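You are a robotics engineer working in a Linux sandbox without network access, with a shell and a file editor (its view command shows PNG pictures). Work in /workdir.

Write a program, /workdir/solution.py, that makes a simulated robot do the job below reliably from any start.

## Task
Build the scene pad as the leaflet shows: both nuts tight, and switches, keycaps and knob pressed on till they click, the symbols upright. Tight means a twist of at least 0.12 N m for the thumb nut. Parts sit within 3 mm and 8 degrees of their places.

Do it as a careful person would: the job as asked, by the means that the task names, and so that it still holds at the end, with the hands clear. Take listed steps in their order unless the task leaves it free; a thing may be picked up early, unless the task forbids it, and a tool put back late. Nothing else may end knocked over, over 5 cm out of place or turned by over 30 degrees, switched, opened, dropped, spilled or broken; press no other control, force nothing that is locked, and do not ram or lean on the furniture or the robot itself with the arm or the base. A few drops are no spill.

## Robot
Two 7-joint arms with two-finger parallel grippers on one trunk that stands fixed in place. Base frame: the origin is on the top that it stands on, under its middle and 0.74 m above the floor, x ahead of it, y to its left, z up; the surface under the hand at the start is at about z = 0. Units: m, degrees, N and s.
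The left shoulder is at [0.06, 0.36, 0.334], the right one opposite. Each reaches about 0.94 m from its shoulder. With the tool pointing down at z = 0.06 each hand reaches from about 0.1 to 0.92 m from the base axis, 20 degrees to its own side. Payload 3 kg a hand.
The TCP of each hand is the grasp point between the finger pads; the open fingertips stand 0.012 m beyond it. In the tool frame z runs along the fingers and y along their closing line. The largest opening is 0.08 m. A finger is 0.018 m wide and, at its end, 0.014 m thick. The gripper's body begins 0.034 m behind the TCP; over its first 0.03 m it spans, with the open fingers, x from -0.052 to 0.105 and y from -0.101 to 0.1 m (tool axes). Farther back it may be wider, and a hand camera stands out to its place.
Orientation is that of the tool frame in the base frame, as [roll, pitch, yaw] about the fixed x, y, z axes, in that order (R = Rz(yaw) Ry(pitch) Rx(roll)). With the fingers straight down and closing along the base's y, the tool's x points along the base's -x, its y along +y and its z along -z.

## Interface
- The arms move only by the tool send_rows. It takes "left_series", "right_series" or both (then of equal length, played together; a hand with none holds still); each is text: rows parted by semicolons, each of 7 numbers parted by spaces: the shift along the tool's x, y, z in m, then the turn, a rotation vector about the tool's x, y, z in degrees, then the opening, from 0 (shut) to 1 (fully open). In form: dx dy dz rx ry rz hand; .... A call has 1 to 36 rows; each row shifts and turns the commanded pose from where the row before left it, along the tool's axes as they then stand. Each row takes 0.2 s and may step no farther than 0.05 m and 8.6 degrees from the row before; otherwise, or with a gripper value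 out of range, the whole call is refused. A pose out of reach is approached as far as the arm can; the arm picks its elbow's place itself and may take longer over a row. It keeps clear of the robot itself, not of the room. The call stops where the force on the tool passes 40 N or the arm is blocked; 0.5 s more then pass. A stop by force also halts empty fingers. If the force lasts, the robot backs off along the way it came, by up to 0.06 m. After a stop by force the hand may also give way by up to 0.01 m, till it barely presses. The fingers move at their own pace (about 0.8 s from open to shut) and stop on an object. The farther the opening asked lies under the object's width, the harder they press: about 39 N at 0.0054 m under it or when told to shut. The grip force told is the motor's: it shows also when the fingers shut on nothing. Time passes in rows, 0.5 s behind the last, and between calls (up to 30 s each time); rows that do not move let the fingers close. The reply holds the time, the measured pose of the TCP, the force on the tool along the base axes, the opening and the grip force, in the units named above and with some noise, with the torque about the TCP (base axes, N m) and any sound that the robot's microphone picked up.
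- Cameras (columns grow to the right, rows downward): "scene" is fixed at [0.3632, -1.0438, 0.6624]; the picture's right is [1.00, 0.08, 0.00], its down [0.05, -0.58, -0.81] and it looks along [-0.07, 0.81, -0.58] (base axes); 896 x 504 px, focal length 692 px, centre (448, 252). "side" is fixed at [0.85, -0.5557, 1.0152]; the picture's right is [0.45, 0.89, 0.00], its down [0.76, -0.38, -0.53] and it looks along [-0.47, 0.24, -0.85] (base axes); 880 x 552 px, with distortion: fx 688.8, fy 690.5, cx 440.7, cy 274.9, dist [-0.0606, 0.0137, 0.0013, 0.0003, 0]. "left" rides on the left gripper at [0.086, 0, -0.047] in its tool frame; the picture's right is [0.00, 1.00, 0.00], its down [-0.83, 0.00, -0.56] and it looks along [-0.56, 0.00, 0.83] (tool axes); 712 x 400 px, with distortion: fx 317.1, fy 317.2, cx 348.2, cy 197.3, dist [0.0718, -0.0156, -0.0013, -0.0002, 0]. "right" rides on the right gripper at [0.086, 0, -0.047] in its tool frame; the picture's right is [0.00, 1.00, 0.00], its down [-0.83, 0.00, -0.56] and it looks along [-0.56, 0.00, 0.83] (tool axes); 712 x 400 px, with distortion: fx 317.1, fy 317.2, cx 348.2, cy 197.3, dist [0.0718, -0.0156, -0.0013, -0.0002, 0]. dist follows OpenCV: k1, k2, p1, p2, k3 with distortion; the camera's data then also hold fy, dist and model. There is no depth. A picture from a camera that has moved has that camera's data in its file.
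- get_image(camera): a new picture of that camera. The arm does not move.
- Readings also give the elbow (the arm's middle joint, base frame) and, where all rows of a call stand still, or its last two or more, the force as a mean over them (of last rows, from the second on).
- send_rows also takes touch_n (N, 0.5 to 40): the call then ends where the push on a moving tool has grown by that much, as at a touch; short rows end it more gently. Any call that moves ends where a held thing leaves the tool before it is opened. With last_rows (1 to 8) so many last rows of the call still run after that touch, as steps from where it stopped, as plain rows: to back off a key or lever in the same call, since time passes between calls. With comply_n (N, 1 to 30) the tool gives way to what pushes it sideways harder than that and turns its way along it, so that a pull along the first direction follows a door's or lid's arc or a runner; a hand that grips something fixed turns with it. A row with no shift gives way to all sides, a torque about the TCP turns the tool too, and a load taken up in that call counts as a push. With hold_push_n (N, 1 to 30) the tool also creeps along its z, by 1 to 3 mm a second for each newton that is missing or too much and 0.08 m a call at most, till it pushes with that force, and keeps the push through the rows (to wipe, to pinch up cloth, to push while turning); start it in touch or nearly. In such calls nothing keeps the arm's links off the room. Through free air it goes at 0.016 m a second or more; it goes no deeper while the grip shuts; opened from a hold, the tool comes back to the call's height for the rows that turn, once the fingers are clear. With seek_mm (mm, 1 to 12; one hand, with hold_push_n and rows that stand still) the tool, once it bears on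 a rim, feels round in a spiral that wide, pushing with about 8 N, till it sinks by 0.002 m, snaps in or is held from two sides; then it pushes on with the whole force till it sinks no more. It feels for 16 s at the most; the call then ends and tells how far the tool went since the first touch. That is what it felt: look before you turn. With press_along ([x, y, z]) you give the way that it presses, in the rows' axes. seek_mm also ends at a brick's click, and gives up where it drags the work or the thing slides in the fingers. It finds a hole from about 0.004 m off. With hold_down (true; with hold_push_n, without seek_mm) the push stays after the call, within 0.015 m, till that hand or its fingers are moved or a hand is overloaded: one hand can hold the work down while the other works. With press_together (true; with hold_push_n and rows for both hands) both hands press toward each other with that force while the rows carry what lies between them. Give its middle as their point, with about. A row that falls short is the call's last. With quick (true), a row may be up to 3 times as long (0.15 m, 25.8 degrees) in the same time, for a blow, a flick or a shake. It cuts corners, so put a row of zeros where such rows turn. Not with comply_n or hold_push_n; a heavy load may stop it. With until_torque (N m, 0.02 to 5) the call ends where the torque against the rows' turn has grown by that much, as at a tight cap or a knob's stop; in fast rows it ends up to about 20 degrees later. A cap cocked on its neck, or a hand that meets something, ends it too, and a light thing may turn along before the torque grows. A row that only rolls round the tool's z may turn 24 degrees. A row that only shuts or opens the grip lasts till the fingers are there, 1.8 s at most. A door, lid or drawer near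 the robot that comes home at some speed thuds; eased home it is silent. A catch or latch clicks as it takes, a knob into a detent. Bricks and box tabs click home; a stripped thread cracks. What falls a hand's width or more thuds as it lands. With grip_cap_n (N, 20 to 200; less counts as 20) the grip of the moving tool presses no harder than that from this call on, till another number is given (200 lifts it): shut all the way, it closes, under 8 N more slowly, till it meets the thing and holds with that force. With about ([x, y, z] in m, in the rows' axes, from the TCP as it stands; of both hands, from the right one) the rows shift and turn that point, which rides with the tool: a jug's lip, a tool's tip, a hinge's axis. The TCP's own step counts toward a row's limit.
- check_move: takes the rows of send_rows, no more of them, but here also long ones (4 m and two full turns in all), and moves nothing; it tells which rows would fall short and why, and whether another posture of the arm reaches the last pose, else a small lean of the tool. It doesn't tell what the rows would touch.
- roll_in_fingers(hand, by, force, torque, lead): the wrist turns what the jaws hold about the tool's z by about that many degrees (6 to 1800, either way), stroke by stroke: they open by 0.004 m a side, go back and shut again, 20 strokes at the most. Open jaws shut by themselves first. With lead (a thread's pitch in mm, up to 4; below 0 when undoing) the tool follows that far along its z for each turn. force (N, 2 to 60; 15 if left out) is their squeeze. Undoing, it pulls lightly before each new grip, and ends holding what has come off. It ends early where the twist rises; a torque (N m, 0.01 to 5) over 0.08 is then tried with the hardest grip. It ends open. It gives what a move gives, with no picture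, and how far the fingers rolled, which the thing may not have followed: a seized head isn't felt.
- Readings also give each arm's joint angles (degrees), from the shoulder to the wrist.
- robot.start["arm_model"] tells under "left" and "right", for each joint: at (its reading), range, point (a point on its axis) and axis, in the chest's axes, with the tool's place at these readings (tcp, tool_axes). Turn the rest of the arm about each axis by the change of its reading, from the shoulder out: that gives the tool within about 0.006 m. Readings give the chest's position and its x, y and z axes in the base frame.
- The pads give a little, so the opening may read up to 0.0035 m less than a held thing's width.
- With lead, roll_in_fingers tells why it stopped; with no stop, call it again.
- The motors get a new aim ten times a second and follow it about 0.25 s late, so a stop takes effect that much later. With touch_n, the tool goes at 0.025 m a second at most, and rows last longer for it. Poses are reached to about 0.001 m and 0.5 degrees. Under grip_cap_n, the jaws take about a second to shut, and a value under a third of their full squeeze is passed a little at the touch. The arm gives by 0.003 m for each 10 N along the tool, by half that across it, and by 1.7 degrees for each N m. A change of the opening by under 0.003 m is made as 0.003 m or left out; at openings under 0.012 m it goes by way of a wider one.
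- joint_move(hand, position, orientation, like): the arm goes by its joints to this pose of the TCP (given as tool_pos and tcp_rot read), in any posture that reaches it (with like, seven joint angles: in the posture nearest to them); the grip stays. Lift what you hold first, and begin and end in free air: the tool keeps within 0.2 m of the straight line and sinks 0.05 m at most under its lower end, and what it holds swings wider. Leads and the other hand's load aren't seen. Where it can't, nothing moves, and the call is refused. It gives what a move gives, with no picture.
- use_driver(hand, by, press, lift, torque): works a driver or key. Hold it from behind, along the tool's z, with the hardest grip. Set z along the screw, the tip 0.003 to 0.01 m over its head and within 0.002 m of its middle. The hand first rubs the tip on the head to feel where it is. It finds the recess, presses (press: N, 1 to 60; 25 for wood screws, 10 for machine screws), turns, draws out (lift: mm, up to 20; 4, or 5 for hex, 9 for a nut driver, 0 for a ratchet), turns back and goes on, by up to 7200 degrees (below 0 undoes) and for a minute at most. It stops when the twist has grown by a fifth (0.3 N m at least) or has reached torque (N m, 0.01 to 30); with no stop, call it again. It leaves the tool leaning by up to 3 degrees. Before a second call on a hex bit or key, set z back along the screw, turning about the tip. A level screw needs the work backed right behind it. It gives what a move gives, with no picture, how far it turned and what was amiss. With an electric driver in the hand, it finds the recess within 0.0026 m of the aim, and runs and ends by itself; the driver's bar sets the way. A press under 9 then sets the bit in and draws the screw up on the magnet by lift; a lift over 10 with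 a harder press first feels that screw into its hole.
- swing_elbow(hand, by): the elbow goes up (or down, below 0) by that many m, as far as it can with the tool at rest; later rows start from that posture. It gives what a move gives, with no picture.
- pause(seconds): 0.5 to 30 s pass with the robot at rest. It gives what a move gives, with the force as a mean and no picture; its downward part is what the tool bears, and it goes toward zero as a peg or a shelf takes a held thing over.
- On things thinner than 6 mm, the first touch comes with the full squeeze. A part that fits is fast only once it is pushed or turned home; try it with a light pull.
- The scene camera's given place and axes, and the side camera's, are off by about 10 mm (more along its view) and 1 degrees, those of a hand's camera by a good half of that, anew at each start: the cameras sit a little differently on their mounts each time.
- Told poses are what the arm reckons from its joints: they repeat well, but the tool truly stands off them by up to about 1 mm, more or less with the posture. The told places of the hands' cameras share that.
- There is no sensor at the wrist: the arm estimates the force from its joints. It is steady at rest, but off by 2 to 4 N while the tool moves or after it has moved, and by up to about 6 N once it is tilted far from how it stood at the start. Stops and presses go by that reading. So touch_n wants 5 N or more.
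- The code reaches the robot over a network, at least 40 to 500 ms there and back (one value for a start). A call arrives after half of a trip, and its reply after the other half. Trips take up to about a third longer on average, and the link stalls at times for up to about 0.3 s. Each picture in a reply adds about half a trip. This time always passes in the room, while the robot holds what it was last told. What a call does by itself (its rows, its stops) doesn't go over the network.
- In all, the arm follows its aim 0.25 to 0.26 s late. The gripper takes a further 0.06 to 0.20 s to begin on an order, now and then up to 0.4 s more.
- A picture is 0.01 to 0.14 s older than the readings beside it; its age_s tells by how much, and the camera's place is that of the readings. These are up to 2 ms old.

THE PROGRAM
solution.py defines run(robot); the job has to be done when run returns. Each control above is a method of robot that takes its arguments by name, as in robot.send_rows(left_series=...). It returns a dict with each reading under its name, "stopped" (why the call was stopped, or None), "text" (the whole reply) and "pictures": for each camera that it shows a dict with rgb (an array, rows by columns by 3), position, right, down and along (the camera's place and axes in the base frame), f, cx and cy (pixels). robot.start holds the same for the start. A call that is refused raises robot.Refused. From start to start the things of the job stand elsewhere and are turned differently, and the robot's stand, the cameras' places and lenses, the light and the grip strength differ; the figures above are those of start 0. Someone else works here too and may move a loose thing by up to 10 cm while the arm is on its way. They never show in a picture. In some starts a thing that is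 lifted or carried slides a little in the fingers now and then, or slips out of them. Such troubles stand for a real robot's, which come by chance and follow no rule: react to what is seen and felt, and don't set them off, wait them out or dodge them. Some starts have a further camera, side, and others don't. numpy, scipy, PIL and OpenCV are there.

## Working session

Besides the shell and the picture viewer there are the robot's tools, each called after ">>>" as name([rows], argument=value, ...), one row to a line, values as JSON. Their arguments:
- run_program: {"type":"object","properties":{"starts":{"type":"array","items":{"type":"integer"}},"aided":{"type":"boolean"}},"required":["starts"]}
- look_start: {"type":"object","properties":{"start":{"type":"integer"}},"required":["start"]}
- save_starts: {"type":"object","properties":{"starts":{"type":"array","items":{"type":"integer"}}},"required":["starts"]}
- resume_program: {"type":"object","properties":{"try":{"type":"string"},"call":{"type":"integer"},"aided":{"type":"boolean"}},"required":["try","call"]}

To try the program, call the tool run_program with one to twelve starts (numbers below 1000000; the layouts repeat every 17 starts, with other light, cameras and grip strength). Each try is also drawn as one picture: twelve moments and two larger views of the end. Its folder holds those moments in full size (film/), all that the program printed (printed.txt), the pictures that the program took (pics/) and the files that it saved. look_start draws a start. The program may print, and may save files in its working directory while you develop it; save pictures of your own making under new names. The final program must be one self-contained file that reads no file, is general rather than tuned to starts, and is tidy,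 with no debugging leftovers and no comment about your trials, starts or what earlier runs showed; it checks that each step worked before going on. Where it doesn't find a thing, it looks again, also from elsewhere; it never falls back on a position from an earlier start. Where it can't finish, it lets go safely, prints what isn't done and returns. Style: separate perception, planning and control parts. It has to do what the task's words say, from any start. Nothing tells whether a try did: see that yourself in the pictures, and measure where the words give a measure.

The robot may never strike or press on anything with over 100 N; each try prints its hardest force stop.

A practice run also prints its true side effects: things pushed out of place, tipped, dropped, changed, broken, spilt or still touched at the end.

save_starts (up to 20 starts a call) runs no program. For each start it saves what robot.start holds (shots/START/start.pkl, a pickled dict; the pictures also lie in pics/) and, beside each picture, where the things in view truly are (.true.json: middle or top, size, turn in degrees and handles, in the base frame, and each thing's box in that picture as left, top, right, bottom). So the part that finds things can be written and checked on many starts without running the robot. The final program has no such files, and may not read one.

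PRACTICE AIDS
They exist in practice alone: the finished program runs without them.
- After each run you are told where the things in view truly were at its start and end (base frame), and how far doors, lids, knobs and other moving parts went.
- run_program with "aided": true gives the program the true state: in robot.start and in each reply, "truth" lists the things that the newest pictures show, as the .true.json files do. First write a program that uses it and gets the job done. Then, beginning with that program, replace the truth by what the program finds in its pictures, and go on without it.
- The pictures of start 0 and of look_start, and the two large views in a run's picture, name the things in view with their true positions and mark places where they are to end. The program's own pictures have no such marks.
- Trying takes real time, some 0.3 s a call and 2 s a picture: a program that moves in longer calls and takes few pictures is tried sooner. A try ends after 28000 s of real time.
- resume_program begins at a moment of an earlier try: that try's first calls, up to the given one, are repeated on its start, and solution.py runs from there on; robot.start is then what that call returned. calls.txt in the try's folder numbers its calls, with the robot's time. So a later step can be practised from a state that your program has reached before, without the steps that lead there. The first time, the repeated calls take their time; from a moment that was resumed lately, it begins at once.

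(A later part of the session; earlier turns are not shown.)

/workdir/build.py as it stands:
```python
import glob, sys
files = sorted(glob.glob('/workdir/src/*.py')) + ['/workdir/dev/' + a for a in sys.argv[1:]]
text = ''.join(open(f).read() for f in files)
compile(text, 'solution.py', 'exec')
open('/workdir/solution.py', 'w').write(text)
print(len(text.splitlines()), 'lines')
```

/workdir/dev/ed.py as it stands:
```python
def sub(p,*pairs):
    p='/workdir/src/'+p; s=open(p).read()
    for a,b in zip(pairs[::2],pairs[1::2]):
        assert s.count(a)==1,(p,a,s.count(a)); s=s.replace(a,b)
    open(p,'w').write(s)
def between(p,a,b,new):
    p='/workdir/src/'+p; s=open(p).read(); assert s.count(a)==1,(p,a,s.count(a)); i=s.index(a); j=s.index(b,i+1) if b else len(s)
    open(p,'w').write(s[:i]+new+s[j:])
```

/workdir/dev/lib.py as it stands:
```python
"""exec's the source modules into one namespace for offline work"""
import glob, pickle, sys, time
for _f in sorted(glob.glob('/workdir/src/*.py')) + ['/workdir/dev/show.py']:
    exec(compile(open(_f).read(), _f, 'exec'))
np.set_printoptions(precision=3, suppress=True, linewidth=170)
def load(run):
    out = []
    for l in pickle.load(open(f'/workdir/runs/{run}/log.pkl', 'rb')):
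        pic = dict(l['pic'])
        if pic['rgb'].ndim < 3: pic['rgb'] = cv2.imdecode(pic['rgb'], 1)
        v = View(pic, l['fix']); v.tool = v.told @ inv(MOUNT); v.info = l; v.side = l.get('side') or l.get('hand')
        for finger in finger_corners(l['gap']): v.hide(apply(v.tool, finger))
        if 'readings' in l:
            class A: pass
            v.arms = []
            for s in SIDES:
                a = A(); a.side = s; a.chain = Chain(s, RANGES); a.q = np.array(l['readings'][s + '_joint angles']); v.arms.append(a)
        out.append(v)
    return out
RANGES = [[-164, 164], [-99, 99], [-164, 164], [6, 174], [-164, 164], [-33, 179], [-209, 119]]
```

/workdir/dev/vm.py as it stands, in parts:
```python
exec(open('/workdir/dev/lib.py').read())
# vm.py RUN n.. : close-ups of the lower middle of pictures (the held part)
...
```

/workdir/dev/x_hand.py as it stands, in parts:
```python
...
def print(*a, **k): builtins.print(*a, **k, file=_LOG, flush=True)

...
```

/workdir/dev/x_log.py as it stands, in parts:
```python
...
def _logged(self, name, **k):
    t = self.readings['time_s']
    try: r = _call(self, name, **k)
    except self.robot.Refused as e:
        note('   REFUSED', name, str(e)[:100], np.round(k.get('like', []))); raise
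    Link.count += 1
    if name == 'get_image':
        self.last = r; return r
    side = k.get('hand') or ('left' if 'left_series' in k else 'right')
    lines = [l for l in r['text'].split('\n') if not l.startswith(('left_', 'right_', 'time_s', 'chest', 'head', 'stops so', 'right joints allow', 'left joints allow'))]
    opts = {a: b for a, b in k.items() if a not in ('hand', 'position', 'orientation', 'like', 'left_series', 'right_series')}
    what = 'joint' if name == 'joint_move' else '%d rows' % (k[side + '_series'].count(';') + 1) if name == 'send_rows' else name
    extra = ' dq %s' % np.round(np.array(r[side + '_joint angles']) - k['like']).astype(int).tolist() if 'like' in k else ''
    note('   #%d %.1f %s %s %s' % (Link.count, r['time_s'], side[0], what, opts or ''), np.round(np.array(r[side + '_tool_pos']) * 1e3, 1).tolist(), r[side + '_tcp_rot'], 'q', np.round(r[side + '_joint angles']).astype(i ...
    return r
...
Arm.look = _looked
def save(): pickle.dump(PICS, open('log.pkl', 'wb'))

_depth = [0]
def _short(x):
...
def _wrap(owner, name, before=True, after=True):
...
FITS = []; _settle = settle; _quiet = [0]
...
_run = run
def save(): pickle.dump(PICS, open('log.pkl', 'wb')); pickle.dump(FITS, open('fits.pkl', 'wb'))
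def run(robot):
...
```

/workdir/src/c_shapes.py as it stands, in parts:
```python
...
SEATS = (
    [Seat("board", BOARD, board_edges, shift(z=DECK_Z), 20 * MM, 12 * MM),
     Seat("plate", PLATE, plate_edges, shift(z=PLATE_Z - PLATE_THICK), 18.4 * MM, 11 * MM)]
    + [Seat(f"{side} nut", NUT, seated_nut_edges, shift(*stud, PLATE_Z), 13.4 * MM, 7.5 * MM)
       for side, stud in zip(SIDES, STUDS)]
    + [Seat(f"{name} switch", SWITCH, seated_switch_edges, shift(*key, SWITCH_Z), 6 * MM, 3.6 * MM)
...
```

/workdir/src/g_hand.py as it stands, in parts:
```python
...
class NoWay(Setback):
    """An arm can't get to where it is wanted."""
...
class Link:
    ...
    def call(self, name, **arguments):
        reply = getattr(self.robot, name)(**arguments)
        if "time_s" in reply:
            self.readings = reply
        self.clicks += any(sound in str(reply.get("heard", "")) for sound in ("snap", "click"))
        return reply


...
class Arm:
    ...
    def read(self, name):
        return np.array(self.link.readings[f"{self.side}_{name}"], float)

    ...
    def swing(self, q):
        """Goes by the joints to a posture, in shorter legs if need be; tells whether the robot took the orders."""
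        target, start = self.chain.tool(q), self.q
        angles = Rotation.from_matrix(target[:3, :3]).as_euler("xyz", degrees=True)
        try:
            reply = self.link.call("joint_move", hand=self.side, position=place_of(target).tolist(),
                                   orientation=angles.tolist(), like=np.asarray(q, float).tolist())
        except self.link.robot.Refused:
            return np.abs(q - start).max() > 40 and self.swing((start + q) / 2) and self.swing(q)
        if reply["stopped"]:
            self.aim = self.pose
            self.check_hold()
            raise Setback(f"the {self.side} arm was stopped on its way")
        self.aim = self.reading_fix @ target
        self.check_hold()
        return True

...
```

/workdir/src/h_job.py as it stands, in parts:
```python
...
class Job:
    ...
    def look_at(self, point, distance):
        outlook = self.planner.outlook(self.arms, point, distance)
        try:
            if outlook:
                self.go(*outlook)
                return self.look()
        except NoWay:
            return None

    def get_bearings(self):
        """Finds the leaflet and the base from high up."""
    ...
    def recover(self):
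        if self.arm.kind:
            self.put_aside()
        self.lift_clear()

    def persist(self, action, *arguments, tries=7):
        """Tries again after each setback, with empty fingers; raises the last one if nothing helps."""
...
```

```bash
cd /workdir && cat > tmp/e.py <<'EOF'
exec(open('/workdir/dev/ed.py').read())
sub('g_hand.py', '''        reply = getattr(self.robot, name)(**arguments)
''', '''        try:
            reply = getattr(self.robot, name)(**arguments)
        except self.robot.Refused as refusal:
            raise NoWay(f"the robot refused an order ({refusal})") from refusal
''', '''        except self.link.robot.Refused:
''', '''        except NoWay:
''')
EOF
python tmp/e.py; sed -i 's/except self.robot.Refused as e:/except NoWay as e:/' dev/x_log.py
cat > dev/q3.py <<'EOF'

for _n in 'try_to_take move_aside make_room'.split(): _wrap(Job, _n)
def _build(self):
    self.get_bearings()
    for arm in self.room.arms:
        with suppress(Setback): self.persist(self.calibrate, arm, tries=3)
    for seat in SEATS:
        if seat.label.endswith('cap') and not any(s.label == seat.label[:-3] + 'switch' for s in self.bench.mounted): continue
        try: self.persist(self.mount, seat, tries=3)
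        except Setback:
            print('FAILED', seat.label)
            if seat.label in ('board', 'plate'): raise
            with suppress(Setback): self.recover()
Job.build = _build
EOF
python build.py show.py x_log.py q3.py
```

```text
2235 lines
```

>>> run_program(starts=[17,18,19,20,21,22,23,24,25,26,27,28])

```text
start 17: the program ran to its end; ended at 2004 s after 1070 calls; force stops 1, the hardest at 40 N; side effects: none; picture: runs/041_start17/film.png
truly, at the start (base frame, m): scene pad board middle [0.399, -0.084, 0.012], turned -39.0 degrees; switch plate middle [0.204, 0.007, 0.015], turned -23.0 degrees; thumb nut middle [0.428, -0.256, 0.006], turned 136.0 degrees; thumb nut middle [0.505, -0.188, 0.006], turned 92.0 degrees; key switch middle [0.317, -0.329, 0.008], turned -54.0 degrees; key switch middle [0.395, -0.42, 0.008], turned 49.0 degrees; key switch middle [0.464, -0.313, 0.008], turned 138.0 degrees; key switch middle [0.433, -0.211, 0.008], turned -68.0 degrees; key switch middle [0.258, -0.416, 0.008], turned 111.0 degrees; key switch middle [0.223, -0.282, 0.008], turned 42.0 degrees; record keycap middle [0.217, -0.465, 0.005], turned -7.0 degrees; play keycap middle [0.55, -0.365, 0.005], turned 21.0 degrees; pause keycap middle [0.492, -0.407, 0.005], turned -6.0 degrees; stop keycap middle [0.399, -0.285, 0.005], turned 77.0 degrees; plus keycap middle [0.347, -0.402, 0.005], turned 143.0 degrees; minus keycap middle [0.555, -0.211, 0.005], turned 10.0 degrees
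truly, at the end (base frame, m): scene pad board middle [0.297, -0.185, 0.024], turned -46.0 degrees; switch plate middle [0.297, -0.185, 0.018], turned -46.0 degrees; thumb nut middle [0.257, -0.126, 0.026], turned 73.0 degrees; thumb nut middle [0.354, -0.227, 0.026], turned 70.0 degrees; key switch middle [0.297, -0.16, 0.023], turned -46.0 degrees; key switch middle [0.272, -0.185, 0.023], turned -136.0 degrees; key switch middle [0.255, -0.167, 0.023], turned 134.0 degrees; key switch middle [0.314, -0.177, 0.023], turned -136.0 degrees; key switch middle [0.289, -0.202, 0.023], turned -46.0 degrees; key switch middle [0.28, -0.143, 0.023], turned -46.0 degrees; record keycap middle [0.28, -0.143, 0.032], turned 134.0 degrees; play keycap middle [0.297, -0.16, 0.032], turned -46.0 degrees; pause keycap middle [0.314, -0.177, 0.032], turned 134.0 degrees; stop keycap middle [0.255, -0.167, 0.032], turned 44.0 degrees; plus keycap middle [0.272, -0.185, 0.032], turned -46.0 degrees; minus keycap middle [0.289, -0.202, 0.032], turned -46.0 degrees
The scene pad is built.

start 18: the program ran to its end; ended at 149 s after 76 calls; force stops 0; side effects: pad board is still touched; picture: runs/041_start18/film.png
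truly, at the start (base frame, m): scene pad board middle [0.281, 0.378, 0.012], turned 52.0 degrees; switch plate middle [0.5, 0.301, 0.015], turned -134.0 degrees; thumb nut middle [0.325, 0.075, 0.006], turned -156.0 degrees; thumb nut middle [0.174, 0.118, 0.006], turned 171.0 degrees; key switch middle [0.375, 0.085, 0.008], turned 2.0 degrees; key switch middle [0.269, -0.013, 0.008], turned 82.0 degrees; key switch middle [0.112, 0.059, 0.008], turned -19.0 degrees; key switch middle [0.374, -0.107, 0.008], turned -153.0 degrees; key switch middle [0.213, -0.16, 0.008], turned -15.0 degrees; key switch middle [0.201, 0.23, 0.008], turned -178.0 degrees; record keycap middle [0.385, 0.286, 0.005], turned -98.0 degrees; play keycap middle [0.172, -0.02, 0.005], turned -25.0 degrees; pause keycap middle [0.144, -0.055, 0.005], turned -37.0 degrees; stop keycap middle [0.209, -0.055, 0.005], turned 101.0 degrees; plus keycap middle [0.398, 0.187, 0.005], turned 166.0 degrees; minus keycap middle [0.198, 0.303, 0.005], turned -107.0 degrees
truly, at the end (base frame, m): scene pad board middle [0.179, -0.178, 0.738], turned -43.0 degrees; switch plate middle [0.5, 0.301, 0.015], turned -134.0 degrees; thumb nut middle [0.325, 0.075, 0.006], turned -156.0 degrees; thumb nut middle [0.174, 0.118, 0.006], turned 171.0 degrees; key switch middle [0.375, 0.085, 0.008], turned 2.0 degrees; key switch middle [0.269, -0.013, 0.008], turned 82.0 degrees; key switch middle [0.112, 0.059, 0.008], turned -19.0 degrees; key switch middle [0.374, -0.107, 0.008], turned -153.0 degrees; key switch middle [0.213, -0.16, 0.008], turned -15.0 degrees; key switch middle [0.201, 0.23, 0.008], turned -178.0 degrees; record keycap middle [0.385, 0.286, 0.005], turned -98.0 degrees; play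 keycap middle [0.172, -0.02, 0.005], turned -25.0 degrees; pause keycap middle [0.144, -0.055, 0.005], turned -37.0 degrees; stop keycap middle [0.209, -0.055, 0.005], turned 101.0 degrees; plus keycap middle [0.398, 0.187, 0.005], turned 166.0 degrees; minus keycap middle [0.198, 0.303, 0.005], turned -107.0 degrees
Setback: something lies on the free spot.
Setback: there is no room to put the board down.
Setback: there is no room to put the board down.
FAILED board
Giving up: there is no room to put the board down.
Setback: there is no room to put the board down.
Setback: there is no room to put the board down.
Setback: there is no room to put the board down.
Not done: board, plate, left nut, right nut, record switch, play switch, pause switch, stop switch, plus switch, minus switch, record cap, play cap, pause cap, stop cap, plus cap, minus cap, knob.

start 19: the program ran to its end; ended at 2578 s after 1444 calls; force stops 0; side effects: none; picture: runs/041_start19/film.png
truly, at the start (base frame, m): scene pad board middle [0.162, 0.097, 0.012], turned 126.0 degrees; switch plate middle [0.396, 0.053, 0.015], turned -97.0 degrees; thumb nut middle [0.361, -0.128, 0.006], turned 57.0 degrees; thumb nut middle [0.152, -0.181, 0.006], turned 160.0 degrees; key switch middle [0.055, -0.121, 0.008], turned 6.0 degrees; key switch middle [0.21, -0.261, 0.008], turned -79.0 degrees; key switch middle [0.423, -0.143, 0.008], turned -106.0 degrees; key switch middle [0.195, -0.162, 0.008], turned -18.0 degrees; key switch middle [0.266, -0.37, 0.008], turned -110.0 degrees; key switch middle [0.204, -0.198, 0.008], turned -80.0 degrees; record keycap middle [0.153, -0.262, 0.005], turned 172.0 degrees; play keycap middle [0.324, -0.429, 0.005], turned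 5.0 degrees; pause keycap middle [0.101, -0.117, 0.005], turned -40.0 degrees; stop keycap middle [0.409, -0.196, 0.005], turned -161.0 degrees; plus keycap middle [0.225, -0.484, 0.005], turned -136.0 degrees; minus keycap middle [0.333, -0.319, 0.005], turned 127.0 degrees
truly, at the end (base frame, m): scene pad board middle [0.279, -0.131, 0.024], turned -95.0 degrees; switch plate middle [0.278, -0.132, 0.018], turned -95.0 degrees; thumb nut middle [0.296, -0.063, 0.026], turned 30.0 degrees; thumb nut middle [0.284, -0.202, 0.026], turned 104.0 degrees; record keycap middle [0.299, -0.092, 0.032], turned 85.0 degrees; play keycap middle [0.297, -0.115, 0.032], turned -95.0 degrees; pause keycap middle [0.295, -0.139, 0.032], turned 85.0 degrees; stop keycap middle [0.264, -0.088, 0.032], turned 85.0 degrees; plus keycap middle [0.262, -0.112, 0.032], turned 175.0 degrees; minus keycap middle [0.26, -0.136, 0.032], turned 85.0 degrees; volume knob middle [0.211, -0.337, 0.008], turned -53.0 degrees
Setback: the left nut jammed on its way down.
Setback: the plus slipped out of the fingers.
Setback: no knob was found.
Setback: no knob was found.
Setback: no knob was found.
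FAILED knob
Not done: knob.

start 20: the program ran to its end; ended at 2790 s after 1421 calls; force stops 0; side effects: none; picture: runs/041_start20/film.png
truly, at the start (base frame, m): scene pad board middle [0.197, 0.06, 0.012], turned -17.0 degrees; switch plate middle [0.345, 0.14, 0.015], turned -101.0 degrees; thumb nut middle [0.247, -0.239, 0.006], turned 48.0 degrees; thumb nut middle [0.075, -0.045, 0.006], turned -155.0 degrees; key switch middle [0.317, -0.126, 0.008], turned 77.0 degrees; key switch middle [0.312, -0.197, 0.008], turned -67.0 degrees; key switch middle [0.404, -0.082, 0.008], turned 78.0 degrees; key switch middle [0.113, -0.141, 0.008], turned -113.0 degrees; key switch middle [0.047, -0.145, 0.008], turned 69.0 degrees; play keycap middle [0.307, -0.019, 0.005], turned 54.0 degrees; pause keycap middle [0.092, -0.19, 0.005], turned 51.0 degrees; stop keycap middle [0.358, -0.013, 0.005], turned -138.0 degrees; plus keycap middle [0.373, -0.213, 0.005], turned 123.0 degrees; minus keycap middle [0.33, -0.33, 0.005], turned 24.0 degrees; volume knob middle [0.073, -0.094, 0.008], turned 84.0 degrees; leaflet middle [0.558, -0.137, 0.133], turned -88.0 degrees
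truly, at the end (base frame, m): scene pad board middle [0.231, -0.083, 0.024], turned -92.0 degrees; switch plate middle [0.229, -0.083, 0.018], turned -92.0 degrees; thumb nut middle [0.244, -0.013, 0.026], turned 27.0 degrees; thumb nut middle [0.24, -0.153, 0.028], turned -175.0 degrees; key switch middle [0.247, -0.089, 0.023], turned -2.0 degrees; key switch middle [0.213, -0.04, 0.023], turned -92.0 degrees; key switch middle [0.212, -0.088, 0.023], turned -2.0 degrees; key switch middle [0.247, -0.065, 0.023], turned -92.0 degrees; key switch middle [0.212, -0.064, 0.023], turned 178.0 degrees; record keycap middle [0.248, -0.041, 0.032], turned 178.0 degrees; play keycap middle [0.247, -0.065, 0.032], turned -92.0 degrees; pause keycap middle [0.247, -0.089, 0.032], turned 88.0 degrees; stop keycap middle [0.213, -0.04, 0.032], turned 179.0 degrees; plus keycap middle [0.212, -0.064, 0.032], turned -1.0 degrees; minus keycap middle [0.212, -0.088, 0.032], turned 88.0 degrees; volume knob middle [0.229, -0.121, 0.035], turned -128.0 degrees
Setback: the right nut jammed on its way down.
Setback: no nut was found.
Setback: no nut was found.
FAILED right nut
Setback: the pause isn't where it was.
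Setback: the pause isn't where it was.
Setback: the plus slipped out of the fingers.
Setback: the plus slipped out of the fingers.
Not done: right nut.

start 21: the program ran to its end; ended at 2271 s after 1148 calls; force stops 0; side effects: none; picture: runs/041_start21/film.png
truly, at the start (base frame, m): scene pad board middle [0.292, 0.008, 0.022], turned -99.0 degrees; switch plate middle [0.382, -0.007, 0.015], turned -99.0 degrees; thumb nut middle [0.193, -0.426, 0.006], turned -6.0 degrees; thumb nut middle [0.431, -0.505, 0.006], turned 161.0 degrees; key switch middle [0.347, -0.313, 0.008], turned 127.0 degrees; key switch middle [0.32, -0.452, 0.008], turned 169.0 degrees; key switch middle [0.366, -0.275, 0.008], turned -6.0 degrees; key switch middle [0.292, -0.412, 0.008], turned 111.0 degrees; key switch middle [0.427, -0.449, 0.008], turned -61.0 degrees; key switch middle [0.122, -0.575, 0.008], turned -152.0 degrees; record keycap middle [0.239, -0.386, 0.005], turned -61.0 degrees; play keycap middle [0.377, -0.475, 0.005], turned -75.0 degrees; pause keycap middle [0.395, -0.167, 0.005], turned -96.0 degrees; stop keycap middle [0.369, -0.382, 0.005], turned -124.0 degrees; plus keycap middle [0.157, -0.202, 0.005], turned -101.0 degrees; minus keycap middle [0.293, -0.53, 0.005], turned 35.0 degrees
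truly, at the end (base frame, m): scene pad board middle [0.274, -0.239, 0.024], turned -92.0 degrees; switch plate middle [0.274, -0.238, 0.018], turned -92.0 degrees; thumb nut middle [0.288, -0.169, 0.026], turned 85.0 degrees; thumb nut middle [0.284, -0.309, 0.026], turned -132.0 degrees; key switch middle [0.292, -0.221, 0.023], turned 88.0 degrees; key switch middle [0.258, -0.196, 0.023], turned 178.0 degrees; key switch middle [0.293, -0.197, 0.023], turned 178.0 degrees; key switch middle [0.291, -0.245, 0.023], turned 178.0 degrees; key switch middle [0.257, -0.22, 0.023], turned -92.0 degrees; key switch middle [0.256, -0.244, 0.023], turned -92.0 degrees; record keycap middle [0.293, -0.197, 0.032], turned 178.0 degrees; play keycap middle [0.292, -0.221, 0.032], turned -92.0 degrees; pause keycap middle [0.291, -0.245, 0.032], turned -92.0 degrees; stop keycap middle [0.258, -0.196, 0.032], turned 88.0 degrees; plus keycap middle [0.257, -0.22, 0.032], turned -92.0 degrees; minus keycap middle [0.256, -0.244, 0.032], turned 88.0 degrees
Setback: the switch slipped out of the fingers.
Setback: the fingers missed the switch.
Setback: the record slipped out of the fingers.
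Setback: the stop slipped out of the fingers.
The scene pad is built.

start 22: the program ran to its end; ended at 2240 s after 1110 calls; force stops 2, the hardest at 40 N; side effects: pad knob is still touched; picture: runs/041_start22/film.png
truly, at the start (base frame, m): scene pad board middle [0.117, -0.095, 0.012], turned -90.0 degrees; switch plate middle [0.296, 0.035, 0.015], turned -91.0 degrees; thumb nut middle [0.461, -0.039, 0.006], turned 53.0 degrees; thumb nut middle [0.18, 0.123, 0.006], turned -60.0 degrees; key switch middle [0.414, -0.129, 0.008], turned -111.0 degrees; key switch middle [0.199, -0.38, 0.008], turned 108.0 degrees; key switch middle [0.327, -0.375, 0.008], turned 165.0 degrees; key switch middle [0.352, -0.444, 0.008], turned 112.0 degrees; key switch middle [0.424, -0.339, 0.008], turned -159.0 degrees; key switch middle [0.454, -0.255, 0.008], turned -97.0 degrees; record keycap middle [0.364, -0.169, 0.005], turned 87.0 degrees; play keycap middle [0.108, -0.483, 0.005], turned -44.0 degrees; pause keycap middle [0.243, -0.407, 0.005], turned -53.0 degrees; stop keycap middle [0.245, -0.512, 0.005], turned -67.0 degrees; plus keycap middle [0.443, -0.495, 0.005], turned -152.0 degrees; minus keycap middle [0.411, -0.072, 0.005], turned -40.0 degrees
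truly, at the end (base frame, m): scene pad board middle [0.273, -0.134, 0.024], turned -92.0 degrees; switch plate middle [0.274, -0.134, 0.018], turned -92.0 degrees; thumb nut middle [0.287, -0.064, 0.026], turned -12.0 degrees; thumb nut middle [0.283, -0.204, 0.026], turned 128.0 degrees; key switch middle [0.292, -0.092, 0.023], turned -2.0 degrees; key switch middle [0.291, -0.14, 0.023], turned 88.0 degrees; key switch middle [0.292, -0.116, 0.023], turned 178.0 degrees; key switch middle [0.257, -0.091, 0.023], turned 178.0 degrees; key switch middle [0.256, -0.139, 0.023], turned 178.0 degrees; key switch middle [0.257, -0.115, 0.023], turned -92.0 degrees; record keycap middle [0.292, -0.092, 0.032], turned -2.0 degrees; play keycap middle [0.292, -0.116, 0.032], turned -92.0 degrees; pause keycap middle [0.291, -0.14, 0.032], turned 88.0 degrees; stop keycap middle [0.257, -0.091, 0.032], turned 178.0 degrees; plus keycap middle [0.257, -0.115, 0.032], turned -2.0 degrees; minus keycap middle [0.256, -0.139, 0.032], turned -91.0 degrees
Setback: the left nut can't be turned: the grip shut on nothing.
Setback: the right nut jammed on its way down.
Setback: the switch isn't where it was.
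Setback: the knob isn't where it was.
Setback: the knob doesn't sit well in the fingers.
Setback: something lies on the free spot.
FAILED knob
Setback: something lies on the free spot.
Setback: something lies on the free spot.
Setback: something lies on the free spot.
Not done: knob.

start 23: the program ran to its end; ended at 179 s after 107 calls; force stops 0; side effects: none; picture: runs/041_start23/film.png
truly, at the start (base frame, m): scene pad board middle [0.13, -0.166, 0.012], turned -98.0 degrees; switch plate middle [0.322, 0.006, 0.015], turned -92.0 degrees; thumb nut middle [0.347, -0.54, 0.006], turned -35.0 degrees; thumb nut middle [0.403, 0.05, 0.006], turned -98.0 degrees; key switch middle [0.094, -0.468, 0.008], turned 42.0 degrees; key switch middle [0.376, -0.432, 0.008], turned -113.0 degrees; key switch middle [0.306, -0.518, 0.008], turned -14.0 degrees; key switch middle [0.203, -0.414, 0.008], turned -42.0 degrees; key switch middle [0.402, -0.535, 0.008], turned -12.0 degrees; key switch middle [0.456, -0.507, 0.008], turned 111.0 degrees; record keycap middle [0.24, -0.543, 0.005], turned -154.0 degrees; play keycap middle [0.158, -0.588, 0.005], turned -101.0 degrees; pause keycap middle [0.331, -0.408, 0.005], turned 27.0 degrees; stop keycap middle [0.205, -0.148, 0.005], turned -59.0 degrees; plus keycap middle [0.186, -0.295, 0.005], turned 105.0 degrees; minus keycap middle [0.272, -0.418, 0.005], turned 103.0 degrees
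truly, at the end (base frame, m): scene pad board middle [0.13, -0.166, 0.012], turned -98.0 degrees; switch plate middle [0.322, 0.006, 0.015], turned -92.0 degrees; thumb nut middle [0.347, -0.54, 0.006], turned -35.0 degrees; thumb nut middle [0.403, 0.05, 0.006], turned -98.0 degrees; key switch middle [0.094, -0.468, 0.008], turned 42.0 degrees; key switch middle [0.376, -0.432, 0.008], turned -113.0 degrees; key switch middle [0.306, -0.518, 0.008], turned -14.0 degrees; key switch middle [0.203, -0.414, 0.008], turned -42.0 degrees; key switch middle [0.402, -0.535, 0.008], turned -12.0 degrees; key switch middle [0.456, -0.507, 0.008], turned 111.0 degrees; record keycap middle [0.24, -0.543, 0.005], turned -154.0 degrees; play keycap middle [0.158, -0.588, 0.005], turned -101.0 degrees; pause keycap middle [0.331, -0.408, 0.005], turned 27.0 degrees; stop keycap middle [0.409, -0.128, 0.005], turned -90.0 degrees; plus keycap middle [0.186, -0.295, 0.005], turned 105.0 degrees; minus keycap middle [0.272, -0.418, 0.005], turned 103.0 degrees
Trying another way, as the right hand can't get at the board this way.
Trying another way, as the left hand can't get at the board this way.
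Trying another way, as the left hand can't get at the board this way.
Setback: a part lies out of reach.
Setback: a part lies out of reach.
Setback: a part lies out of reach.
FAILED board
Giving up: a part lies out of reach.
Not done: board, plate, left nut, right nut, record switch, play switch, pause switch, stop switch, plus switch, minus switch, record cap, play cap, pause cap, stop cap, plus cap, minus cap, knob.

start 24: the program ran to its end; ended at 2587 s after 1371 calls; force stops 0; side effects: none; picture: runs/041_start24/film.png
truly, at the start (base frame, m): scene pad board middle [0.155, 0.129, 0.012], turned -154.0 degrees; switch plate middle [0.394, 0.084, 0.015], turned -85.0 degrees; thumb nut middle [0.376, -0.43, 0.006], turned -163.0 degrees; thumb nut middle [0.119, -0.198, 0.006], turned 72.0 degrees; key switch middle [0.195, -0.161, 0.008], turned 14.0 degrees; key switch middle [0.29, -0.012, 0.008], turned -17.0 degrees; key switch middle [0.071, -0.181, 0.008], turned 39.0 degrees; key switch middle [0.282, -0.399, 0.008], turned 129.0 degrees; key switch middle [0.513, -0.462, 0.008], turned 39.0 degrees; key switch middle [0.293, -0.337, 0.008], turned -99.0 degrees; record keycap middle [0.314, -0.298, 0.005], turned 176.0 degrees; play keycap middle [0.197, -0.214, 0.005], turned 79.0 degrees; pause keycap middle [0.127, -0.251, 0.005], turned -96.0 degrees; stop keycap middle [0.388, -0.195, 0.005], turned -29.0 degrees; plus keycap middle [0.256, -0.287, 0.005], turned 24.0 degrees; minus keycap middle [0.452, -0.176, 0.005], turned 18.0 degrees
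truly, at the end (base frame, m): scene pad board middle [0.275, -0.148, 0.024], turned -93.0 degrees; switch plate middle [0.274, -0.149, 0.018], turned -93.0 degrees; thumb nut middle [0.29, -0.079, 0.026], turned -150.0 degrees; thumb nut middle [0.283, -0.219, 0.026], turned 50.0 degrees; key switch middle [0.294, -0.108, 0.023], turned 87.0 degrees; key switch middle [0.293, -0.132, 0.023], turned -3.0 degrees; key switch middle [0.291, -0.156, 0.023], turned 177.0 degrees; key switch middle [0.259, -0.106, 0.023], turned 177.0 degrees; key switch middle [0.258, -0.13, 0.023], turned -3.0 degrees; key switch middle [0.29, -0.193, 0.028], turned -95.0 degrees; record keycap middle [0.294, -0.108, 0.032], turned 87.0 degrees; play keycap middle [0.293, -0.132, 0.032], turned -93.0 degrees; pause keycap middle [0.365, -0.138, 0.005], turned 88.0 degrees; stop keycap middle [0.259, -0.106, 0.032], turned 87.0 degrees; plus keycap middle [0.258, -0.13, 0.032], turned 87.0 degrees; minus keycap middle [0.452, -0.176, 0.005], turned 18.0 degrees
Setback: the switch slipped out of the fingers.
Setback: no switch was found.
Setback: no switch was found.
Setback: no switch was found.
FAILED minus switch
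Setback: the record isn't where it was.
Trying another way, as the left hand can't get at the pause this way.
Trying another way, as the left hand can't get at the pause this way.
Setback: the pause isn't where it was.
Setback: the pause isn't where it was.
Setback: the pause isn't where it was.
FAILED pause cap
Not done: minus switch, pause cap, minus cap.

start 25: the program ran to its end; ended at 220 s after 109 calls; force stops 0; side effects: pad board is still touched; picture: runs/041_start25/film.png
truly, at the start (base frame, m): scene pad board middle [0.202, 0.273, 0.012], turned -151.0 degrees; switch plate middle [0.5, 0.325, 0.015], turned -102.0 degrees; thumb nut middle [0.284, 0.318, 0.006], turned 59.0 degrees; thumb nut middle [0.178, 0.069, 0.006], turned -123.0 degrees; key switch middle [0.117, 0.013, 0.008], turned -58.0 degrees; key switch middle [0.12, 0.063, 0.008], turned 178.0 degrees; key switch middle [0.256, -0.072, 0.008], turned 169.0 degrees; key switch middle [0.357, 0.104, 0.008], turned 116.0 degrees; key switch middle [0.228, 0.03, 0.008], turned -44.0 degrees; key switch middle [0.072, 0.078, 0.008], turned 100.0 degrees; record keycap middle [0.44, 0.168, 0.005], turned 4.0 degrees; play keycap middle [-0.031, 0.104, 0.005], turned -67.0 degrees; pause keycap middle [0.129, -0.065, 0.005], turned -140.0 degrees; stop keycap middle [0.286, 0.041, 0.005], turned 87.0 degrees; plus keycap middle [0.469, 0.126, 0.005], turned -127.0 degrees; minus keycap middle [0.158, 0.129, 0.005], turned 101.0 degrees
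truly, at the end (base frame, m): scene pad board middle [0.229, 0.229, 0.735], turned -136.0 degrees; switch plate middle [0.5, 0.325, 0.015], turned -102.0 degrees; thumb nut middle [0.284, 0.318, 0.006], turned 59.0 degrees; thumb nut middle [0.178, 0.069, 0.006], turned -123.0 degrees; key switch middle [0.117, 0.013, 0.008], turned -58.0 degrees; key switch middle [0.12, 0.063, 0.008], turned 178.0 degrees; key switch middle [0.256, -0.072, 0.008], turned 169.0 degrees; key switch middle [0.357, 0.104, 0.008], turned 116.0 degrees; key switch middle [0.228, 0.03, 0.008], turned -44.0 degrees; key switch middle [0.072, 0.078, 0.008], turned 100.0 degrees; record keycap middle [0.44, 0.168, 0.005], turned 4.0 degrees; play keycap middle [-0.031, 0.104, 0.005], turned -67.0 degrees; pause keycap middle [0.129, -0.065, 0.005], turned -140.0 degrees; stop keycap middle [0.286, 0.041, 0.005], turned 87.0 degrees; plus keycap middle [0.469, 0.126, 0.005], turned -127.0 degrees; minus keycap middle [0.158, 0.129, 0.005], turned 101.0 degrees
Trying another way, as the fingers missed the board.
Trying another way, as the fingers missed the board.
Setback: something lies on the free spot.
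Setback: there is no room to put the board down.
Setback: there is no room to put the board down.
FAILED board
Giving up: there is no room to put the board down.
Setback: there is no room to put the board down.
Setback: there is no room to put the board down.
Setback: there is no room to put the board down.
Not done: board, plate, left nut, right nut, record switch, play switch, pause switch, stop switch, plus switch, minus switch, record cap, play cap, pause cap, stop cap, plus cap, minus cap, knob.

start 26: the program ran to its end; ended at 109 s after 58 calls; force stops 0; side effects: none; picture: runs/041_start26/film.png
truly, at the start (base frame, m): scene pad board middle [0.07, 0.146, 0.012], turned 97.0 degrees; switch plate middle [0.363, 0.225, 0.015], turned -72.0 degrees; thumb nut middle [0.256, -0.164, 0.006], turned -44.0 degrees; thumb nut middle [0.165, -0.189, 0.006], turned -163.0 degrees; key switch middle [0.057, -0.205, 0.008], turned -146.0 degrees; key switch middle [0.301, -0.175, 0.008], turned 133.0 degrees; key switch middle [0.371, -0.14, 0.008], turned 27.0 degrees; key switch middle [0.131, -0.264, 0.008], turned -165.0 degrees; key switch middle [0.373, -0.102, 0.008], turned -18.0 degrees; key switch middle [0.368, 0.063, 0.008], turned 97.0 degrees; record keycap middle [0.114, -0.041, 0.005], turned -157.0 degrees; play keycap middle [0.399, -0.204, 0.005], turned -105.0 degrees; pause keycap middle [0.268, -0.24, 0.005], turned -145.0 degrees; stop keycap middle [0.143, -0.001, 0.005], turned 0.0 degrees; plus keycap middle [0.087, -0.082, 0.005], turned 142.0 degrees; minus keycap middle [0.251, -0.401, 0.005], turned 71.0 degrees
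truly, at the end (base frame, m): scene pad board middle [0.07, 0.146, 0.012], turned 97.0 degrees; switch plate middle [0.363, 0.225, 0.015], turned -72.0 degrees; thumb nut middle [0.256, -0.164, 0.006], turned -44.0 degrees; thumb nut middle [0.165, -0.189, 0.006], turned -163.0 degrees; key switch middle [0.057, -0.205, 0.008], turned -146.0 degrees; key switch middle [0.301, -0.175, 0.008], turned 133.0 degrees; key switch middle [0.371, -0.14, 0.008], turned 27.0 degrees; key switch middle [0.131, -0.264, 0.008], turned -165.0 degrees; key switch middle [0.373, -0.102, 0.008], turned -18.0 degrees; key switch middle [0.368, 0.063, 0.008], turned 97.0 degrees; record keycap middle [0.114, -0.041, 0.005], turned -157.0 degrees; play keycap middle [0.399, -0.204, 0.005], turned -105.0 degrees; pause keycap middle [0.268, -0.24, 0.005], turned -145.0 degrees; stop keycap middle [0.143, -0.001, 0.005], turned 0.0 degrees; plus keycap middle [0.087, -0.082, 0.005], turned 142.0 degrees; minus keycap middle [0.251, -0.401, 0.005], turned 71.0 degrees
Setback: a part lies out of reach.
Setback: a part lies out of reach.
Setback: a part lies out of reach.
FAILED board
Giving up: a part lies out of reach.
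Not done: board, plate, left nut, right nut, record switch, play switch, pause switch, stop switch, plus switch, minus switch, record cap, play cap, pause cap, stop cap, plus cap, minus cap, knob.

start 27: the program ran to its end; ended at 2144 s after 1057 calls; force stops 0; side effects: none; picture: runs/041_start27/film.png
truly, at the start (base frame, m): scene pad board middle [0.194, 0.253, 0.016], turned 168.0 degrees; switch plate middle [0.323, 0.207, 0.015], turned -116.0 degrees; thumb nut middle [0.332, 0.069, 0.006], turned 174.0 degrees; thumb nut middle [0.027, -0.161, 0.006], turned -148.0 degrees; key switch middle [0.071, -0.169, 0.008], turned 129.0 degrees; key switch middle [0.13, -0.271, 0.008], turned -152.0 degrees; key switch middle [0.348, -0.306, 0.008], turned 162.0 degrees; key switch middle [0.048, 0.073, 0.008], turned -149.0 degrees; key switch middle [0.362, -0.371, 0.008], turned 118.0 degrees; key switch middle [0.4, 0.072, 0.008], turned -132.0 degrees; record keycap middle [0.211, -0.198, 0.005], turned -107.0 degrees; play keycap middle [0.117, 0.054, 0.005], turned 167.0 degrees; pause keycap middle [0.238, -0.371, 0.005], turned 57.0 degrees; stop keycap middle [0.131, -0.022, 0.005], turned 87.0 degrees; plus keycap middle [0.179, -0.148, 0.005], turned 171.0 degrees; minus keycap middle [0.169, -0.216, 0.005], turned 39.0 degrees
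truly, at the end (base frame, m): scene pad board middle [0.227, 0.002, 0.024], turned -92.0 degrees; switch plate middle [0.227, 0.001, 0.018], turned -92.0 degrees; thumb nut middle [0.241, 0.071, 0.026], turned 125.0 degrees; thumb nut middle [0.236, -0.069, 0.026], turned -34.0 degrees; key switch middle [0.21, 0.02, 0.023], turned 88.0 degrees; key switch middle [0.209, -0.004, 0.023], turned 178.0 degrees; key switch middle [0.244, -0.005, 0.023], turned -92.0 degrees; key switch middle [0.245, 0.019, 0.023], turned 178.0 degrees; record keycap middle [0.246, 0.043, 0.032], turned -92.0 degrees; play keycap middle [0.245, 0.019, 0.032], turned -92.0 degrees; pause keycap middle [0.244, -0.005, 0.032], turned -92.0 degrees; stop keycap middle [0.211, 0.044, 0.032], turned 178.0 degrees; plus keycap middle [0.21, 0.02, 0.032], turned 178.0 degrees; minus keycap middle [0.209, -0.004, 0.032], turned 88.0 degrees; volume knob middle [0.226, -0.036, 0.035], turned 92.0 degrees
Setback: the switch isn't where it was.
The scene pad is built.

start 28: the program ran to its end; ended at 1792 s after 1052 calls; force stops 0; side effects: none; picture: runs/041_start28/film.png
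truly, at the start (base frame, m): scene pad board middle [0.078, -0.175, 0.012], turned 69.0 degrees; switch plate middle [0.21, 0.054, 0.015], turned -30.0 degrees; thumb nut middle [0.207, -0.124, 0.006], turned 117.0 degrees; thumb nut middle [0.258, -0.46, 0.006], turned 159.0 degrees; key switch middle [0.248, -0.263, 0.008], turned 161.0 degrees; key switch middle [0.373, -0.375, 0.008], turned -39.0 degrees; key switch middle [0.458, -0.472, 0.008], turned -137.0 degrees; key switch middle [0.315, -0.355, 0.008], turned -150.0 degrees; key switch middle [0.276, -0.288, 0.008], turned 10.0 degrees; key switch middle [0.544, -0.282, 0.008], turned -59.0 degrees; record keycap middle [0.409, -0.477, 0.005], turned 32.0 degrees; play keycap middle [0.391, -0.175, 0.005], turned 51.0 degrees; pause keycap middle [0.491, -0.408, 0.005], turned -59.0 degrees; stop keycap middle [0.496, -0.175, 0.005], turned -124.0 degrees; plus keycap middle [0.481, -0.245, 0.005], turned 82.0 degrees; minus keycap middle [0.188, -0.217, 0.005], turned -180.0 degrees
truly, at the end (base frame, m): scene pad board middle [0.301, -0.184, 0.024], turned -47.0 degrees; switch plate middle [0.3, -0.183, 0.018], turned -47.0 degrees; thumb nut middle [0.261, -0.124, 0.026], turned 79.0 degrees; thumb nut middle [0.356, -0.227, 0.026], turned -18.0 degrees; key switch middle [0.284, -0.141, 0.023], turned 133.0 degrees; key switch middle [0.291, -0.2, 0.023], turned -137.0 degrees; key switch middle [0.301, -0.158, 0.023], turned -137.0 degrees; key switch middle [0.275, -0.182, 0.023], turned 43.0 degrees; key switch middle [0.317, -0.176, 0.023], turned -47.0 degrees; record keycap middle [0.284, -0.141, 0.032], turned -137.0 degrees; play keycap middle [0.301, -0.158, 0.032], turned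 -47.0 degrees; pause keycap middle [0.317, -0.176, 0.032], turned -47.0 degrees; stop keycap middle [0.259, -0.164, 0.032], turned -137.0 degrees; plus keycap middle [0.275, -0.182, 0.032], turned 43.0 degrees; minus keycap middle [0.291, -0.2, 0.032], turned -47.0 degrees; volume knob middle [0.326, -0.212, 0.035], turned -148.0 degrees
Setback: the nut isn't where it was.
The scene pad is built.
```

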